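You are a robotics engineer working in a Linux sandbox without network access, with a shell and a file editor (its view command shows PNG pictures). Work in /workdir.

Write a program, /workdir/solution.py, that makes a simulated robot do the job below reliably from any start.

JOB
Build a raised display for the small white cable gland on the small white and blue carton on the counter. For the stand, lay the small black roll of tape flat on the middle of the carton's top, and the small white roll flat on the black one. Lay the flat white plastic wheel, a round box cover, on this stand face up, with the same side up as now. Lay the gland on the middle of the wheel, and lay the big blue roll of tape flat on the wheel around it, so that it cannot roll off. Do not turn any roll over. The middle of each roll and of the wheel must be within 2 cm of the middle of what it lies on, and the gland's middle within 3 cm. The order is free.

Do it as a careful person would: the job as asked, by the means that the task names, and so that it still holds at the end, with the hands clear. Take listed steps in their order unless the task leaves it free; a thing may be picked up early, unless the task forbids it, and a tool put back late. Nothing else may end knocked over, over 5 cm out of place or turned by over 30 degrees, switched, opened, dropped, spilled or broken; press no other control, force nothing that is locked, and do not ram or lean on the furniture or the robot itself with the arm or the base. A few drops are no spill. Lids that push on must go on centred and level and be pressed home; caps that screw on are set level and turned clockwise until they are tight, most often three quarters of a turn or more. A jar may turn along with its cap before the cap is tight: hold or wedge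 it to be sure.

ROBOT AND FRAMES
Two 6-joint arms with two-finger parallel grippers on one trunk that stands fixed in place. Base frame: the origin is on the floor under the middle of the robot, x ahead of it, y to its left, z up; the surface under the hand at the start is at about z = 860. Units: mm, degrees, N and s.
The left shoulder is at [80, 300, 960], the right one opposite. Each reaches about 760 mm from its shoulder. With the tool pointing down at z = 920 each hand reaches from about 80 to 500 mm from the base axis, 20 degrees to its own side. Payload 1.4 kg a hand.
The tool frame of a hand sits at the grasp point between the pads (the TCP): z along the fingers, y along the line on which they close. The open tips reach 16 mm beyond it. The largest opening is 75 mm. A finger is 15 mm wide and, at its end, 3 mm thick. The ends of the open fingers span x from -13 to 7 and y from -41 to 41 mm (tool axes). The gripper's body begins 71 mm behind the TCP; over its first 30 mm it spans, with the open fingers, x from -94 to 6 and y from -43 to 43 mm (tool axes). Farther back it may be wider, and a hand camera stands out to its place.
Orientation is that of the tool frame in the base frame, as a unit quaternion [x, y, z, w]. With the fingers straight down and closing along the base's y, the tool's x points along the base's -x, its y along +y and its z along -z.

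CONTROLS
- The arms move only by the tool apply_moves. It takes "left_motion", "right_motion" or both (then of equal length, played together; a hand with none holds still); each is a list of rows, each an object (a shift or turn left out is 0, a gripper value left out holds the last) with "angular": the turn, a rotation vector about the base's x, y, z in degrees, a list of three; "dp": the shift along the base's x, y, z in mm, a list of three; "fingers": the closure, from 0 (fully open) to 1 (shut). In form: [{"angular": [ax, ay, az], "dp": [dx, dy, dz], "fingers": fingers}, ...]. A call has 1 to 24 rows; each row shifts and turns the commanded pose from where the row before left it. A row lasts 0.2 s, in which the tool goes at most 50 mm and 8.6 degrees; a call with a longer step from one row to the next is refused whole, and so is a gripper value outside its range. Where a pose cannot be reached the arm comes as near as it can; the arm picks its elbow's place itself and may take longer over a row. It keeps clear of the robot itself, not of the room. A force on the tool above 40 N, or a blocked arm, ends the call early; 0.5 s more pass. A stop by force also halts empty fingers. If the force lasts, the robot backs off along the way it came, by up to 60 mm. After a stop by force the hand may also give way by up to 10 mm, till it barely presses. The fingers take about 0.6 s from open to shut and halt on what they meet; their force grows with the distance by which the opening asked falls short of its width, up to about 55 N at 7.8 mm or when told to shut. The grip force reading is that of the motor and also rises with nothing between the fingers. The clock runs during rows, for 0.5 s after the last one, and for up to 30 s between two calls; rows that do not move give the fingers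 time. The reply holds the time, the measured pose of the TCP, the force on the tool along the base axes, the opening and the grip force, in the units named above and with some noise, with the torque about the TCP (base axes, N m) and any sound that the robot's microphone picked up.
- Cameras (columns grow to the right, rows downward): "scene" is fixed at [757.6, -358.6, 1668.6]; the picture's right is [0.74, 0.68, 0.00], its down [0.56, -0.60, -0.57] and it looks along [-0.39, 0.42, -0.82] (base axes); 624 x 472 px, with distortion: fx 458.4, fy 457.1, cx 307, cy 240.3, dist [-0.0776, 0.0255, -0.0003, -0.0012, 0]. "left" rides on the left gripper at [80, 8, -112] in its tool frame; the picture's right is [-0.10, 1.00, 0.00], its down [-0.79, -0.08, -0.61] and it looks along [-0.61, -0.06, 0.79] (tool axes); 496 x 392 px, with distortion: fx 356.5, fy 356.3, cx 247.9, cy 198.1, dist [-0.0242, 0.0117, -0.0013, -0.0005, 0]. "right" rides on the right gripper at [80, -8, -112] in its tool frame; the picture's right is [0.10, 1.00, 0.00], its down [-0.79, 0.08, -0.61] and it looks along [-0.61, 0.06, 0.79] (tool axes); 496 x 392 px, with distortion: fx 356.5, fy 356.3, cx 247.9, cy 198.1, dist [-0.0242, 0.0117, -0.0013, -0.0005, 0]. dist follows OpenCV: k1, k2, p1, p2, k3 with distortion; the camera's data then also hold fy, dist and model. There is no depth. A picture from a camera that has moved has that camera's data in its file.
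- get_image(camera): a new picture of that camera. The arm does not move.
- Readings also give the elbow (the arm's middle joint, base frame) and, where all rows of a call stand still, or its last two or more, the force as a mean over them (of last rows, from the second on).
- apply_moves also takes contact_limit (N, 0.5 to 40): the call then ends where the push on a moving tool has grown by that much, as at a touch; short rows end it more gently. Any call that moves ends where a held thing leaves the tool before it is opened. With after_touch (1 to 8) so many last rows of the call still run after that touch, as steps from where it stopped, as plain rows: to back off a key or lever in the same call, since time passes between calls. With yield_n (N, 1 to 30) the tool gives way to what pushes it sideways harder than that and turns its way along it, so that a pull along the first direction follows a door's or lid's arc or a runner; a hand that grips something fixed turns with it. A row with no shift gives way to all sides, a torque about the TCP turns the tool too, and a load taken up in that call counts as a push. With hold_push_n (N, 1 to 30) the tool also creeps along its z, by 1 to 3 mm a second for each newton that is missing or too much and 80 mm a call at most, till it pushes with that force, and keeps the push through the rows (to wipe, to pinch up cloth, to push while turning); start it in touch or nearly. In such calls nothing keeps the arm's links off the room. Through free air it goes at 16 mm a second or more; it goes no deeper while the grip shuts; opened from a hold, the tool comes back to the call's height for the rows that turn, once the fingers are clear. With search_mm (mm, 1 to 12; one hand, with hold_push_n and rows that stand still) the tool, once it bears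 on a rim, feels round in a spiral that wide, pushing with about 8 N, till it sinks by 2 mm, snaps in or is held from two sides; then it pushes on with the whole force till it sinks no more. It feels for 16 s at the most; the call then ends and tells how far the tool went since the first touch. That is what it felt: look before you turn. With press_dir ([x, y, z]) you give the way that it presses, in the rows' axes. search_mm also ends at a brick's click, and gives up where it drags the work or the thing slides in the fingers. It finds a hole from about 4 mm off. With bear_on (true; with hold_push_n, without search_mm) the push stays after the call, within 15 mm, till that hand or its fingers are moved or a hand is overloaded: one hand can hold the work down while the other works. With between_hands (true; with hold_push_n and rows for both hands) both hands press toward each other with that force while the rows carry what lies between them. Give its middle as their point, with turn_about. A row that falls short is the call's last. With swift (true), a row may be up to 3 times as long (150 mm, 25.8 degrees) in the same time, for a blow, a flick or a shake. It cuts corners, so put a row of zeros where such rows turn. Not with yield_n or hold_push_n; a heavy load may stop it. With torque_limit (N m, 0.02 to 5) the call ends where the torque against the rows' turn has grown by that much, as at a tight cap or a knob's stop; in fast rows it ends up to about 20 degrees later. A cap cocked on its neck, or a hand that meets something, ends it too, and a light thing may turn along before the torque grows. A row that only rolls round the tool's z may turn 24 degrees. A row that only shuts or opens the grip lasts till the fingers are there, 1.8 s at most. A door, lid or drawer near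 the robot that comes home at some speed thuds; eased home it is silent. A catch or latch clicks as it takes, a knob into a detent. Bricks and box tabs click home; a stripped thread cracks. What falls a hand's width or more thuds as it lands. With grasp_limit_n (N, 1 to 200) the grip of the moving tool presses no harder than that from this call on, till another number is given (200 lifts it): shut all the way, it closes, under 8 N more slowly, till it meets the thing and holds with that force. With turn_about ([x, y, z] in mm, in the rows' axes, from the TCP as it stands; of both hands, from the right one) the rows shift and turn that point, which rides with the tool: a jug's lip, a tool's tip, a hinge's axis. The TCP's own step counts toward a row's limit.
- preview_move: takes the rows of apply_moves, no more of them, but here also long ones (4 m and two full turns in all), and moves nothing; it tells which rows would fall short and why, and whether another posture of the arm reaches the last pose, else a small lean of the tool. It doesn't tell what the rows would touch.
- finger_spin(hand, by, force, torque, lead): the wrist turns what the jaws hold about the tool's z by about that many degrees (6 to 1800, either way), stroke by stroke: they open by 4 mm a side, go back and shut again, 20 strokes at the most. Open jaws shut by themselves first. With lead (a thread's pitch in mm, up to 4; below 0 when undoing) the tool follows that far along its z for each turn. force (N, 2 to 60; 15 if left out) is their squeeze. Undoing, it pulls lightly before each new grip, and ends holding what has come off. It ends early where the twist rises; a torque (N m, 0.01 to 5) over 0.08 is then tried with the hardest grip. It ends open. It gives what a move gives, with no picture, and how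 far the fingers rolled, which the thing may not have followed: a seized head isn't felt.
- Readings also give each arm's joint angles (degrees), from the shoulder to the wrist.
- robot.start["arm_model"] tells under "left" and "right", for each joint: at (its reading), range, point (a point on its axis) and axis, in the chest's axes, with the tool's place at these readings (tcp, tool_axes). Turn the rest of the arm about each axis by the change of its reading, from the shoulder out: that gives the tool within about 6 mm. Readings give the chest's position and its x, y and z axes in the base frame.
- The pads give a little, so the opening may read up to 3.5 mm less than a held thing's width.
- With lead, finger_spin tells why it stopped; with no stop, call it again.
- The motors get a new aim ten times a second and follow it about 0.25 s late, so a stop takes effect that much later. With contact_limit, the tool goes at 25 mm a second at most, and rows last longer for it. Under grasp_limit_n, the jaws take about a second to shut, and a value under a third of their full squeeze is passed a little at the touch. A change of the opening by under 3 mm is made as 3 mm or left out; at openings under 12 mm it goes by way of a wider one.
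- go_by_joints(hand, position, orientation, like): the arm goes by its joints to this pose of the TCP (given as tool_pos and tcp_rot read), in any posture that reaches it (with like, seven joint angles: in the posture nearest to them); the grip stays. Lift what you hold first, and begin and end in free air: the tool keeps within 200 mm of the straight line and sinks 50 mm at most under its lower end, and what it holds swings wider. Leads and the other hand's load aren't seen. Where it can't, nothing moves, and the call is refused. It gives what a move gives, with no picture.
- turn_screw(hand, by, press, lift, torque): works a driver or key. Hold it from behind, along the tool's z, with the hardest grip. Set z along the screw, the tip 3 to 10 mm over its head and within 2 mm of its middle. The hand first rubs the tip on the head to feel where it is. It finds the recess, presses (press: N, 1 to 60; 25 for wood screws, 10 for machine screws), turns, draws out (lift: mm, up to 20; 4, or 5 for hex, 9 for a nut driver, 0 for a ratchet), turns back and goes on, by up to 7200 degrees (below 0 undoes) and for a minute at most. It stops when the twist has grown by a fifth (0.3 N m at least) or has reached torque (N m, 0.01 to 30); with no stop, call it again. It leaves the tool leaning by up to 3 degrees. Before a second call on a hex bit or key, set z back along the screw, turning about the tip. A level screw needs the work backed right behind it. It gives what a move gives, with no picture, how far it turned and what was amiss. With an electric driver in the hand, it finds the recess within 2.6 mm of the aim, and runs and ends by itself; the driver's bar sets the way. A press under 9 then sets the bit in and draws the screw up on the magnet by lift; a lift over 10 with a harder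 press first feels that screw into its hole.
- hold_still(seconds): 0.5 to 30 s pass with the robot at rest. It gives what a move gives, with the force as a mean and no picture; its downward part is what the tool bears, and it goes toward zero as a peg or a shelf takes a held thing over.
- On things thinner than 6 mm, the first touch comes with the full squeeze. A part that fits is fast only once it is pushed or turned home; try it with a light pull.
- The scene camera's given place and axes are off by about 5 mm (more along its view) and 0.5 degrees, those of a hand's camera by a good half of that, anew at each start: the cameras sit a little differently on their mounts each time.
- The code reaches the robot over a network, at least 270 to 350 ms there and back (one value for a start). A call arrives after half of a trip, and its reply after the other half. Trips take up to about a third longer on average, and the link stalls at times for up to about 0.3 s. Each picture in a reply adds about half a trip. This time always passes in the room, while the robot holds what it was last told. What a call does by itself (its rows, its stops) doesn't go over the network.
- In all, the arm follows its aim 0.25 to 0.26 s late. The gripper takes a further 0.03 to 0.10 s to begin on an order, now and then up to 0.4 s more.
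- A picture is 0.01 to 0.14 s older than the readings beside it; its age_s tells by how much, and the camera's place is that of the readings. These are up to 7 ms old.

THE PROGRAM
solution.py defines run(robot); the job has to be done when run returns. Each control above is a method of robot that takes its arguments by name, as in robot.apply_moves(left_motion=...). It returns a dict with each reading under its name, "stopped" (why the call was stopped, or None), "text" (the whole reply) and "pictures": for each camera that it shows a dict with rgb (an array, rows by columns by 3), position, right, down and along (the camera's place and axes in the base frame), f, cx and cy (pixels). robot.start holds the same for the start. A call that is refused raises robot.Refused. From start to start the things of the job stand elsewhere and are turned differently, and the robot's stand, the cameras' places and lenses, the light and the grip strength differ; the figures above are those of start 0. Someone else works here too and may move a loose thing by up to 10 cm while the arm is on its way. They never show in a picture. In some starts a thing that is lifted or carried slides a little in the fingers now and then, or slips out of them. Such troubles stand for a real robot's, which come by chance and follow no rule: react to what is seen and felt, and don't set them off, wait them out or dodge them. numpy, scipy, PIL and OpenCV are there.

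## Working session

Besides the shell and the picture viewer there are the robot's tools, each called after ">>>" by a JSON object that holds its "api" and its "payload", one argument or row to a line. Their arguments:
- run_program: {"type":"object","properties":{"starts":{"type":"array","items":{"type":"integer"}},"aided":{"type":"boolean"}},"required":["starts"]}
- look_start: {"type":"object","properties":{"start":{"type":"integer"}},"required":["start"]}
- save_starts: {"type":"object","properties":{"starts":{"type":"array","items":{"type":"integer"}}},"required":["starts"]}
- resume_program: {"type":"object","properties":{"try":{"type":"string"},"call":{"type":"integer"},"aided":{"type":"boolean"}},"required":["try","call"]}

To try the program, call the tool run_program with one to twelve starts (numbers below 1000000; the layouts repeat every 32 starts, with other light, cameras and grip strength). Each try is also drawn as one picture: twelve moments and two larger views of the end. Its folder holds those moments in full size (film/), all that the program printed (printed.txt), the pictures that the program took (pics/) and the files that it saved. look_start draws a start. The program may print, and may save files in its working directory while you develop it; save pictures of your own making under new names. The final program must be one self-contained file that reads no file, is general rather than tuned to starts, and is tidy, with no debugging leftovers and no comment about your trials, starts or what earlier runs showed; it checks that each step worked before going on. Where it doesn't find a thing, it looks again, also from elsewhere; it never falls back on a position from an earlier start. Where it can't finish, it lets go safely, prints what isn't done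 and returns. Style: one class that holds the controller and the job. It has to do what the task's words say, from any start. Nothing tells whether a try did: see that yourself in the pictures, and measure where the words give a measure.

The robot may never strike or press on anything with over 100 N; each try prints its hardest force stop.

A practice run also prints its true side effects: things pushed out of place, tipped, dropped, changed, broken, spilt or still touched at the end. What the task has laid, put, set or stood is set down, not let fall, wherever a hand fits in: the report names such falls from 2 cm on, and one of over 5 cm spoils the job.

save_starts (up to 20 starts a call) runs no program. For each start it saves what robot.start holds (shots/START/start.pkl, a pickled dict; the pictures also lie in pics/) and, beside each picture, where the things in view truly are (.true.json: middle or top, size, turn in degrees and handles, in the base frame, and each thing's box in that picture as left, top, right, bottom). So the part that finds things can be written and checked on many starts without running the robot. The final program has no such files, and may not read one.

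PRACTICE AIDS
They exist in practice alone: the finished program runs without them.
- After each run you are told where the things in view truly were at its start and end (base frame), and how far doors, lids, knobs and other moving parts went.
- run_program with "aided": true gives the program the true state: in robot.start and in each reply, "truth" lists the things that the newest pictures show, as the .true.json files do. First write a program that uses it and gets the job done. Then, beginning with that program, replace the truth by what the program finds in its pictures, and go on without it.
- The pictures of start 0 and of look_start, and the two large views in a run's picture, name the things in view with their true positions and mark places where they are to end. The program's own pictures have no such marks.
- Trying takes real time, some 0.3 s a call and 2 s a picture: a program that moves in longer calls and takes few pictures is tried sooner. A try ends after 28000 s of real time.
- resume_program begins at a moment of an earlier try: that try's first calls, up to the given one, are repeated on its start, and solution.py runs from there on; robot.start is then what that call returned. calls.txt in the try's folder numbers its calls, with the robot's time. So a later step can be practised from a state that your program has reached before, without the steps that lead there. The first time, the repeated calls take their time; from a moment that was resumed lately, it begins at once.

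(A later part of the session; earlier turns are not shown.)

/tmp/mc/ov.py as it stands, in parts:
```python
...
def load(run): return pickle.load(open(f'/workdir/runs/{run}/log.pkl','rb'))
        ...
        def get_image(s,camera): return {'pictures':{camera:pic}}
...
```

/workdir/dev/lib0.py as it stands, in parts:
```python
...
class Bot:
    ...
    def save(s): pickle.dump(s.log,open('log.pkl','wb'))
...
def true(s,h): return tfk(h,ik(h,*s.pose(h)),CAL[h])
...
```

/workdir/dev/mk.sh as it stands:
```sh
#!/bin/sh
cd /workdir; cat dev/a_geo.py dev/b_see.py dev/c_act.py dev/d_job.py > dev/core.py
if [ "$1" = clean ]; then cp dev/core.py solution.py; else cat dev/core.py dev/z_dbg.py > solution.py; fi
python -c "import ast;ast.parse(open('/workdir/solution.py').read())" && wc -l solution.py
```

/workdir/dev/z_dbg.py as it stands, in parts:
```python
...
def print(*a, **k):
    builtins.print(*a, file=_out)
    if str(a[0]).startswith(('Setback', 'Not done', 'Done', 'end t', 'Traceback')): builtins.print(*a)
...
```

```bash
cd /workdir; python - <<'E'
import glob, os
r='025_start115'
fs=[os.path.basename(f)[:5] for f in sorted(glob.glob(f'runs/{r}/pics/*.json')) if not os.path.basename(f).startswith('000')]
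it=iter(fs); out=[]
for l in open(f'runs/{r}/calls.txt'):
    n,t,_,k=l.split()
    if int(n)>125: break
    out.append(f'{n}:{t}'+('['+next(it)+']' if k=='get_image' else '' if k=='apply_moves' else 'P'))
print(' '.join(out))
E
sed -n '/PICK/,/gap .* grip/p' runs/026_start115/detail.txt | head -24 | cut -c1-260
```

```text
1:2.5 2:5.2 3:8.4 4:11.7 5:12.0[007_s] 6:21.8 7:22.1[010_l] 8:25.8 9:26.1[012_l] 10:28.9 11:29.2[015_l] 12:32.8 13:33.2[017_l] 14:39.3 15:41.6 16:47.3 17:48.7 18:49.0[024_r] 19:53.0 20:53.4[027_r] 21:56.0 22:56.6[029_r] 23:60.8 24:61.2[032_r] 25:69.6 26:75.0 27:75.3[037_l] 28:81.4 29:88.4 30:91.8 31:93.3 32:93.7[044_r] 33:96.2 34:97.8 35:100.5 36:103.1 37:106.6 38:108.1 39:113.7 40:116.2 41:116.5[057_s] 42:123.2 43:124.7 44:125.0[061_r] 45:131.6 46:133.0 47:140.2 48:143.0 49:144.2 50:144.6[069_l] 51:146.9 52:148.3 53:149.6 54:150.8 55:152.1 56:153.3 57:154.6 58:156.4 59:157.7 60:158.9 61:160.2 62:161.5 63:162.7 64:164.0 65:166.6 66:169.1 67:173.3 68:174.6 69:174.9[091_s] 70:176.0[092_l] 71:178.3 72:179.5 73:179.8[095_s] 74:181.0[096_l] 75:183.1 76:184.6 77:186.0 78:187.4 79:188.9 80:190.4 81:191.6 82:193.7 83:195.9 84:197.6 85:198.0[108_l] 86:200.7 87:206.3 88:208.2 89:208.5[113_s] 90:215.6 91:218.3 92:219.7 93:220.0[118_r] 94:222.6 95:224.2 96:226.7 97:229.3 98:232.7 99:234.2 100:239.9 101:242.2 102:242.5[128_s] 103:249.1 104:250.2 105:250.5[131_l] 106:257.1 107:258.2 108:265.0 109:268.9 110:270.3 111:271.5 112:271.8[140_r] 113:274.2 114:275.4 115:276.7 116:277.9 117:279.2 118:280.4 119:281.6 120:283.3 121:284.8 122:286.0 123:288.4 124:291.3 125:294.8
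PICK c28 t79 black roll right at [574.1  27.3 869.4] h32 p39
        T c29 [571.7, -146.8, 1029.1] gap 75.0 0.1 None {'centre': [563.0, 18.0, 869.0], 'size': [62.0, 62.0, 19.0], 'yaw': -67.0, 'tilt': 0, 'foot_top_z': [860.0, 879.0]}
        T c30 [560.8, 15.8, 925.6] gap 75.0 0.1 None {'centre': [563.0, 18.0, 869.0], 'size': [62.0, 62.0, 19.0], 'yaw': -67.0, 'tilt': 0, 'foot_top_z': [860.0, 879.0]}
        T c31 [560.1, 16.0, 917.0] gap 75.0 0.0 None {'centre': [563.0, 18.0, 869.0], 'size': [62.0, 62.0, 19.0], 'yaw': -67.0, 'tilt': 0, 'foot_top_z': [860.0, 879.0]}
     settle z914 [1.2 0.2 9.6] n1 [ 0.5  0.3  1.   0.1 -0.3 -0.1] lead[-1.4 -0.5 -8.3]
  #10 c32 r bk+.86/1.0(11,9,1) ca+.77/.7(13,10,0) wt+.75/.4(10,9,0) gl+.60/.9(11,10,0) 0.6s
        T c33 [558.4, 15.9, 899.8] gap 75.0 0.1 None {'centre': [563.0, 18.0, 869.0], 'size': [62.0, 62.0, 19.0], 'yaw': -67.0, 'tilt': 0, 'foot_top_z': [860.0, 879.0]}
     settle z896 [ 0.1 -0.   0.3] n0 [ 0.1 -0.   0.3 -0.2  0.1  0.1] lead[-1.5 -0.4 -8.6]
        T c34 [558.8, 15.6, 882.3] gap 75.0 0.1 None {'centre': [563.0, 18.0, 869.0], 'size': [62.0, 62.0, 19.0], 'yaw': -67.0, 'tilt': 0, 'foot_top_z': [860.0, 879.0]}
     settle z879 [ 0.5 -0.4 -0.2] n0 [ 0.5 -0.4 -0.2 -0.1  0.1  0.1] lead[-2.1 -0.1 -8.4]
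        T c35 [558.8, 15.5, 881.4] gap 60.3 31.4 None {'centre': [563.0, 17.0, 870.0], 'size': [62.0, 62.0, 19.0], 'yaw': -67.0, 'tilt': 0, 'foot_top_z': [860.0, 879.0]}
        T c36 [556.0, 14.5, 910.0] gap 60.3 31.0 None {'centre': [560.0, 15.0, 896.0], 'size': [62.0, 62.0, 19.0], 'yaw': -67.0, 'tilt': 2, 'foot_top_z': [886.0, 907.0]}
     gap 60.3 grip [ 3.1  0.  10. ]
PICK c67 t148 white roll left at [550.6 221.6 869.5] h-9 p45
        T c68 [538.9, 207.9, 928.0] gap 75.0 0.0 None {'centre': [541.0, 212.0, 869.0], 'size': [62.0, 62.0, 19.0], 'yaw': 22.0, 'tilt': 0, 'foot_top_z': [860.0, 879.0]}
        T c69 [537.7, 208.5, 922.3] gap 75.0 0.1 None {'centre': [541.0, 212.0, 869.0], 'size': [62.0, 62.0, 19.0], 'yaw': 22.0, 'tilt': 0, 'foot_top_z': [860.0, 879.0]}
     settle z915 [ 1.7 -0.5  6.2] n1 [0.4 0.1 0.6 0.1 0.  0.1] lead[-1.7  0.3 -5.4]
  #17 c70 l bk+.90/.4(13,10,1) ca+.80/.4(13,10,0) wt+.88/1.0(9,9,1) gl+.76/1.0(10,10,0) 0.6s
        T c71 [535.0, 209.2, 905.0] gap 75.0 0.1 None {'centre': [541.0, 212.0, 869.0], 'size': [62.0, 62.0, 19.0], 'yaw': 22.0, 'tilt': 0, 'foot_top_z': [860.0, 879.0]}
     settle z897 [ 0.  -0.2  0.4] n0 [ 0.  -0.2  0.4 -0.4 -0.1  0. ] lead[-1.7  0.5 -5.7]
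        T c72 [534.6, 210.3, 886.8] gap 75.0 0.2 None {'centre': [541.0, 212.0, 869.0], 'size': [62.0, 62.0, 19.0], 'yaw': 22.0, 'tilt': 0, 'foot_top_z': [860.0, 879.0]}
     settle z880 [-0.5  1.  -0.9] n0 [-0.5  1.  -0.9 -0.   0.2  0.1] lead[-1.3 -0.5 -4.8]
        T c73 [534.6, 210.1, 886.7] gap 61.0 31.9 None {'centre': [541.0, 212.0, 870.0], 'size': [62.0, 62.0, 19.0], 'yaw': 22.0, 'tilt': 0, 'foot_top_z': [860.0, 879.0]}
        T c74 [531.6, 210.3, 920.0] gap 61.0 31.6 None {'centre': [538.0, 213.0, 902.0], 'size': [62.0, 62.0, 19.0], 'yaw': 22.0, 'tilt': 1, 'foot_top_z': [891.0, 912.0]}
```

View /workdir/runs/025_start115/pics/044_right.png

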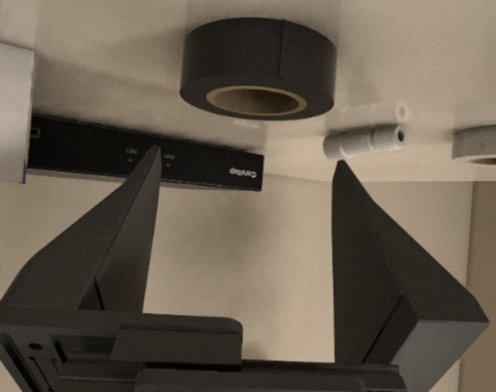

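```bash
cd /workdir; cat > solution.py <<'E'
def run(robot):
    s = robot.start
    print({k: s[k] for k in ('right_tool_pos', 'right_tcp_rot', 'right_finger_gap', 'right_finger_force') if k in s}, s.get('stopped'), s.get('text', '')[-300:])
    for cam in ('scene', 'right'):
        o = robot.get_image(camera=cam)
        print([{a: v for a, v in t.items() if a != 'box'} for t in o['truth'] if t['name'] == 'insulating tape'])
E
```

```text
(no output)
```

>>> {"api": "resume_program", "payload": {
  "try": "025_start115",
  "call": 37,
  "aided": true
}}

```text
start 115: the program ran to its end; ended at 108 s after 2 calls; force stops 0; side effects: none; picture: runs/027_start115/film.png
truly, at the start (base frame, mm): insulating tape middle [563.0, 18.0, 869.0], turned -67.0 degrees; network plug box middle [686.0, -88.0, 890.0], turned 4.0 degrees; insulating tape middle [541.0, 212.0, 869.0], turned 22.0 degrees; white junction box cover middle [470.0, -170.0, 863.0], turned -90.0 degrees; cable gland middle [618.0, 150.0, 870.0], turned -91.0 degrees; masking tape middle [692.0, -202.0, 872.0], turned -89.0 degrees; remote nine button middle [575.0, -468.0, 882.0], slid to -0.0 (shut 0.0, open 1.0); gland nut middle [588.0, 151.0, 868.0], turned -91.0 degrees; remote six button middle [588.0, -468.0, 882.0], slid to -0.0 (shut 0.0, open 1.0); remote control middle [605.0, -456.0, 871.0], turned -92.0 degrees; remote three button middle [601.0, -469.0, 882.0], slid to -0.0 (shut 0.0, open 1.0); remote all views button middle [630.0, -457.0, 882.0], slid to -0.0 (shut 0.0, open 2.0); left cupboard left door middle [422.0, 292.0, 448.0], turned to 0.0 degrees (shut 0.0, open 95.0)
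truly, at the end (base frame, mm): insulating tape middle [634.0, -12.0, 869.0], turned -78.0 degrees; network plug box middle [686.0, -88.0, 890.0], turned 4.0 degrees; insulating tape middle [541.0, 212.0, 869.0], turned 22.0 degrees; white junction box cover middle [470.0, -170.0, 863.0], turned -90.0 degrees; cable gland middle [618.0, 150.0, 870.0], turned -91.0 degrees; masking tape middle [692.0, -202.0, 872.0], turned -89.0 degrees; gland nut middle [588.0, 151.0, 868.0], turned -91.0 degrees; small recorder middle [875.0, 58.0, 883.0], turned -88.0 degrees; remote all views button middle [630.0, -457.0, 882.0], slid to -0.0 (shut 0.0, open 2.0); remote control middle [605.0, -456.0, 871.0], turned -92.0 degrees
truly, parts that move: remote nine button slides from 0 (shut) to 1 (open) mm: -0 at the start, -0 to -0 on the way, -0 at the end; remote six button slides from 0 (shut) to 1 (open) mm: -0 at the start, -0 to -0 on the way, -0 at the end; remote three button slides from 0 (shut) to 1 (open) mm: -0 at the start, -0 to -0 on the way, -0 at the end; remote all views button slides from 0 (shut) to 2 (open) mm: -0 at the start, -0 to -0 on the way, -0 at the end; left cupboard left door turns from 0 (shut) to 95 (open) degrees: 0 at the start, 0 to 0 on the way, 0 at the end; first dome camera eyeball turns from 0 (shut) to 75 (open) degrees: 40 at the start, 40 to 40 on the way, 40 at the end; first dome camera lens barrel turns from -175 (shut) to 175 (open) degrees: -0 at the start, -0 to -0 on the way, -0 at the end
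{'right_tool_pos': [633.0, -31.2, 978.3], 'right_tcp_rot': [-0.202, 0.877, 0.105, 0.424], 'right_finger_gap': 16.2, 'right_finger_force': 0.0} stopped in row 7 (right hand): the held thing left the tool; the commanded pose is now the measured one .1, -208.1, 1132.1]
right joints allow a turn about the tool's z of: [120.0, -120.0]
chest position: [-0.1, -0.2, 960.0]
chest axes: [[1.0, 0.0, 0.0], [0.0, 1.0, 0.0], [0.0, 0.0, 1.0]]
heard: thud
stopped in row 7 (right hand): the held thing left the tool; the commanded pose is now the measured one
[{'name': 'insulating tape', 'centre': [634.0, -12.0, 869.0], 'size': [62.0, 62.0, 19.0], 'yaw': -78.0, 'tilt': 0, 'foot_top_z': [860.0, 879.0]}, {'name': 'insulating tape', 'centre': [541.0, 212.0, 869.0], 'size': [62.0, 62.0, 19.0], 'yaw': 22.0, 'tilt': 0, 'foot_top_z': [860.0, 879.0]}]
[{'name': 'insulating tape', 'centre': [634.0, -12.0, 869.0], 'size': [62.0, 62.0, 19.0], 'yaw': -78.0, 'tilt': 0, 'foot_top_z': [860.0, 879.0]}, {'name': 'insulating tape', 'centre': [541.0, 212.0, 869.0], 'size': [62.0, 62.0, 19.0], 'yaw': 22.0, 'tilt': 0, 'foot_top_z': [860.0, 879.0]}]
```

>>> {"api": "resume_program", "payload": {
  "try": "025_start115",
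  "call": 98,
  "aided": true
}}

```text
start 115: the program ran to its end; ended at 235 s after 2 calls; force stops 0; side effects: tape is still touched; picture: runs/028_start115/film.png
truly, at the start (base frame, mm): insulating tape middle [563.0, 18.0, 869.0], turned -67.0 degrees; network plug box middle [686.0, -88.0, 890.0], turned 4.0 degrees; insulating tape middle [541.0, 212.0, 869.0], turned 22.0 degrees; white junction box cover middle [470.0, -170.0, 863.0], turned -90.0 degrees; cable gland middle [618.0, 150.0, 870.0], turned -91.0 degrees; masking tape middle [692.0, -202.0, 872.0], turned -89.0 degrees; remote nine button middle [575.0, -468.0, 882.0], slid to -0.0 (shut 0.0, open 1.0); gland nut middle [588.0, 151.0, 868.0], turned -91.0 degrees; remote six button middle [588.0, -468.0, 882.0], slid to -0.0 (shut 0.0, open 1.0); remote control middle [605.0, -456.0, 871.0], turned -92.0 degrees; remote three button middle [601.0, -469.0, 882.0], slid to -0.0 (shut 0.0, open 1.0); remote all views button middle [630.0, -457.0, 882.0], slid to -0.0 (shut 0.0, open 2.0); left cupboard left door middle [422.0, 292.0, 448.0], turned to 0.0 degrees (shut 0.0, open 95.0)
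truly, at the end (base frame, mm): insulating tape middle [684.0, -85.0, 962.0], turned -101.0 degrees; network plug box middle [686.0, -88.0, 890.0], turned 4.0 degrees; insulating tape middle [541.0, 212.0, 869.0], turned 22.0 degrees; white junction box cover middle [470.0, -170.0, 863.0], turned -90.0 degrees; cable gland middle [618.0, 150.0, 870.0], turned -91.0 degrees; masking tape middle [692.0, -202.0, 872.0], turned -89.0 degrees; small recorder middle [875.0, 58.0, 883.0], turned -88.0 degrees; gland nut middle [588.0, 151.0, 868.0], turned -91.0 degrees; remote all views button middle [630.0, -457.0, 882.0], slid to -0.0 (shut 0.0, open 2.0); remote control middle [605.0, -456.0, 871.0], turned -92.0 degrees
truly, parts that move: remote nine button slides from 0 (shut) to 1 (open) mm: -0 at the start, -0 to -0 on the way, -0 at the end; remote six button slides from 0 (shut) to 1 (open) mm: -0 at the start, -0 to -0 on the way, -0 at the end; remote three button slides from 0 (shut) to 1 (open) mm: -0 at the start, -0 to -0 on the way, -0 at the end; remote all views button slides from 0 (shut) to 2 (open) mm: -0 at the start, -0 to -0 on the way, -0 at the end; left cupboard left door turns from 0 (shut) to 95 (open) degrees: 0 at the start, 0 to 0 on the way, 0 at the end; first dome camera eyeball turns from 0 (shut) to 75 (open) degrees: 40 at the start, 40 to 40 on the way, 40 at the end; first dome camera lens barrel turns from -175 (shut) to 175 (open) degrees: -0 at the start, -0 to -0 on the way, -0 at the end
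{'right_tool_pos': [681.3, -89.8, 975.4], 'right_tcp_rot': [-0.155, 0.877, 0.086, 0.447], 'right_finger_gap': 61.0, 'right_finger_force': 26.2} None r_gap: 61.0
right_finger_force: 26.2
right_joint angles: [18.2, 55.7, 0.0, 38.3, 31.8, 87.9, -0.7]
right_elbow: [286.0, -225.8, 1109.0]
right joints allow a turn about the tool's z of: [120.0, -120.0]
chest position: [-0.1, -0.2, 960.0]
chest axes: [[1.0, 0.0, 0.0], [0.0, 1.0, 0.0], [0.0, 0.0, 1.0]]
[{'name': 'insulating tape', 'centre': [684.0, -85.0, 962.0], 'size': [62.0, 62.0, 19.0], 'yaw': -101.0, 'tilt': 1, 'foot_top_z': [952.0, 972.0]}, {'name': 'insulating tape', 'centre': [541.0, 212.0, 869.0], 'size': [62.0, 62.0, 19.0], 'yaw': 22.0, 'tilt': 0, 'foot_top_z': [860.0, 879.0]}]
[{'name': 'insulating tape', 'centre': [684.0, -85.0, 962.0], 'size': [62.0, 62.0, 19.0], 'yaw': -101.0, 'tilt': 1, 'foot_top_z': [952.0, 972.0]}, {'name': 'insulating tape', 'centre': [541.0, 212.0, 869.0], 'size': [62.0, 62.0, 19.0], 'yaw': 22.0, 'tilt': 0, 'foot_top_z': [860.0, 879.0]}]
```

>>> {"api": "resume_program", "payload": {
  "try": "025_start115",
  "call": 99,
  "aided": true
}}

```text
start 115: the program ran to its end; ended at 236 s after 2 calls; force stops 0; side effects: tape is still touched; picture: runs/029_start115/film.png
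truly, at the start (base frame, mm): insulating tape middle [563.0, 18.0, 869.0], turned -67.0 degrees; network plug box middle [686.0, -88.0, 890.0], turned 4.0 degrees; insulating tape middle [541.0, 212.0, 869.0], turned 22.0 degrees; white junction box cover middle [470.0, -170.0, 863.0], turned -90.0 degrees; cable gland middle [618.0, 150.0, 870.0], turned -91.0 degrees; masking tape middle [692.0, -202.0, 872.0], turned -89.0 degrees; remote nine button middle [575.0, -468.0, 882.0], slid to -0.0 (shut 0.0, open 1.0); gland nut middle [588.0, 151.0, 868.0], turned -91.0 degrees; remote six button middle [588.0, -468.0, 882.0], slid to -0.0 (shut 0.0, open 1.0); remote control middle [605.0, -456.0, 871.0], turned -92.0 degrees; remote three button middle [601.0, -469.0, 882.0], slid to -0.0 (shut 0.0, open 1.0); remote all views button middle [630.0, -457.0, 882.0], slid to -0.0 (shut 0.0, open 2.0); left cupboard left door middle [422.0, 292.0, 448.0], turned to 0.0 degrees (shut 0.0, open 95.0)
truly, at the end (base frame, mm): insulating tape middle [684.0, -85.0, 981.0], turned -101.0 degrees; network plug box middle [686.0, -88.0, 890.0], turned 4.0 degrees; insulating tape middle [541.0, 212.0, 869.0], turned 22.0 degrees; white junction box cover middle [470.0, -170.0, 863.0], turned -90.0 degrees; cable gland middle [618.0, 150.0, 870.0], turned -91.0 degrees; masking tape middle [692.0, -202.0, 872.0], turned -89.0 degrees; small recorder middle [875.0, 58.0, 883.0], turned -88.0 degrees; gland nut middle [588.0, 151.0, 868.0], turned -91.0 degrees; remote all views button middle [630.0, -457.0, 882.0], slid to -0.0 (shut 0.0, open 2.0); remote control middle [605.0, -456.0, 871.0], turned -92.0 degrees
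truly, parts that move: remote nine button slides from 0 (shut) to 1 (open) mm: -0 at the start, -0 to -0 on the way, -0 at the end; remote six button slides from 0 (shut) to 1 (open) mm: -0 at the start, -0 to -0 on the way, -0 at the end; remote three button slides from 0 (shut) to 1 (open) mm: -0 at the start, -0 to -0 on the way, -0 at the end; remote all views button slides from 0 (shut) to 2 (open) mm: -0 at the start, -0 to -0 on the way, -0 at the end; left cupboard left door turns from 0 (shut) to 95 (open) degrees: 0 at the start, 0 to 0 on the way, 0 at the end
{'right_tool_pos': [681.6, -89.9, 995.0], 'right_tcp_rot': [-0.154, 0.876, 0.085, 0.449], 'right_finger_gap': 61.0, 'right_finger_force': 26.3} None r_gap: 61.0
right_finger_force: 26.3
right_joint angles: [18.2, 58.2, 0.0, 29.2, 38.2, 87.9, -0.7]
right_elbow: [292.1, -224.1, 1099.1]
right joints allow a turn about the tool's z of: [120.0, -120.0]
chest position: [-0.1, -0.2, 960.0]
chest axes: [[1.0, 0.0, 0.0], [0.0, 1.0, 0.0], [0.0, 0.0, 1.0]]
[{'name': 'insulating tape', 'centre': [684.0, -85.0, 981.0], 'size': [62.0, 62.0, 19.0], 'yaw': -101.0, 'tilt': 1, 'foot_top_z': [971.0, 991.0]}, {'name': 'insulating tape', 'centre': [541.0, 212.0, 869.0], 'size': [62.0, 62.0, 19.0], 'yaw': 22.0, 'tilt': 0, 'foot_top_z': [860.0, 879.0]}]
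[{'name': 'insulating tape', 'centre': [684.0, -85.0, 981.0], 'size': [62.0, 62.0, 19.0], 'yaw': -101.0, 'tilt': 1, 'foot_top_z': [971.0, 991.0]}, {'name': 'insulating tape', 'centre': [541.0, 212.0, 869.0], 'size': [62.0, 62.0, 19.0], 'yaw': 22.0, 'tilt': 0, 'foot_top_z': [860.0, 879.0]}]
```

```bash
cd /workdir; python - <<'E'
import pickle,sys
sys.path.insert(0,'dev')
L=pickle.load(open('runs/022_start64/log.pkl','rb'))
for i in (len(L)-1,len(L)-2,len(L)-3):
    print([{a:v for a,v in t.items() if a!='box'} for t in L[i][3] if 'cover' in t['name']])
import glob,json,collections
c=collections.Counter()
for f in glob.glob('shots/*/pics/*scene.true.json'):
    d=json.load(open(f)); d=d if isinstance(d,list) else d.get('things',d)
    for t in d:
        if 'tilt' in t: c[(t['name'],t['tilt'])]+=1
print([(k,v) for k,v in c.items() if k[1]>5][:20])
E
python - <<'E'
from PIL import Image
fs=['061_right','069_left','108_left','118_right','131_left','140_right']
im=Image.new('RGB',(3*420,2*332))
for i,f in enumerate(fs): im.paste(Image.open(f'/workdir/runs/025_start115/pics/{f}.png').resize((420,332),Image.LANCZOS).point(lambda v:int(255*(v/255)**0.6)),(i%3*420,i//3*332))
im.save('/workdir/viz/slips.png')
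E
```

```text
[{'name': 'white junction box cover', 'centre': [570.0, 31.0, 898.0], 'size': [116.0, 116.0, 7.0], 'yaw': -40.0, 'tilt': 38, 'foot_top_z': [856.0, 940.0]}]
[{'name': 'white junction box cover', 'centre': [570.0, 31.0, 898.0], 'size': [116.0, 116.0, 7.0], 'yaw': -40.0, 'tilt': 38, 'foot_top_z': [856.0, 940.0]}]
[{'name': 'white junction box cover', 'centre': [570.0, 31.0, 898.0], 'size': [116.0, 116.0, 7.0], 'yaw': -40.0, 'tilt': 38, 'foot_top_z': [856.0, 940.0]}]
[(('cable gland', 92), 32), (('gland nut', 92), 19)]
```

View /workdir/viz/slips.png

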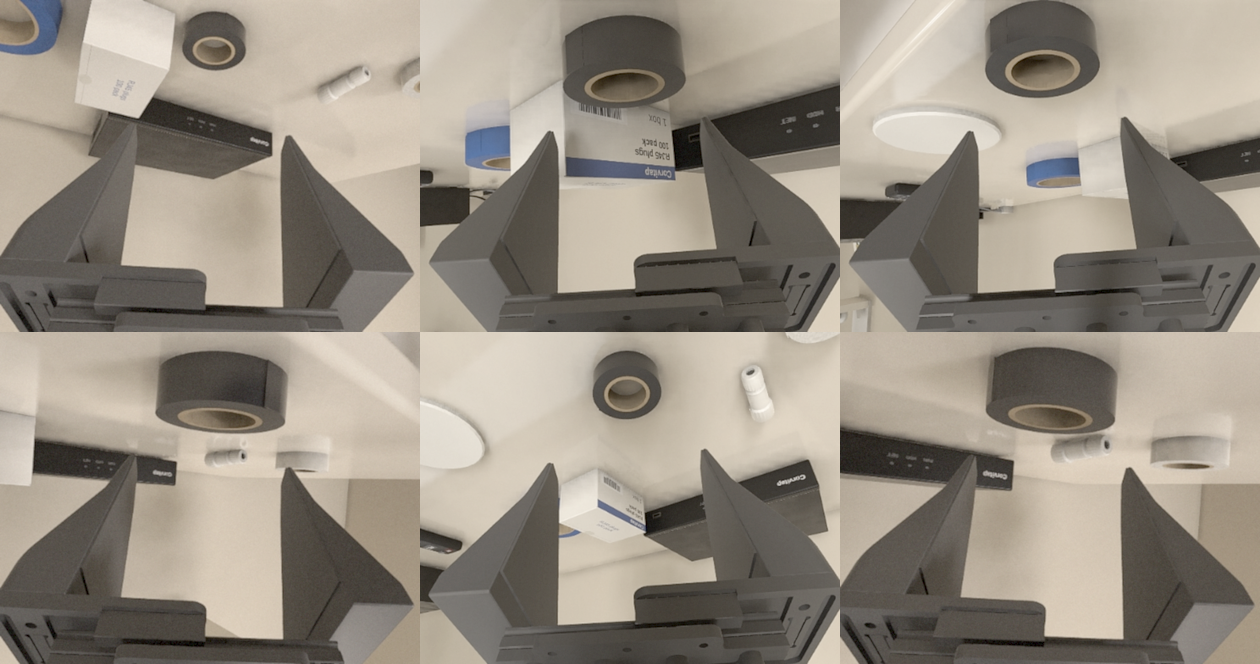

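```bash
cd /workdir; dev/mk.sh clean; cmp solution.py dev/good_v23.py && cmp solution.py runs/025_start122/solution.py && echo same
```

```text
1445 solution.py
same
```

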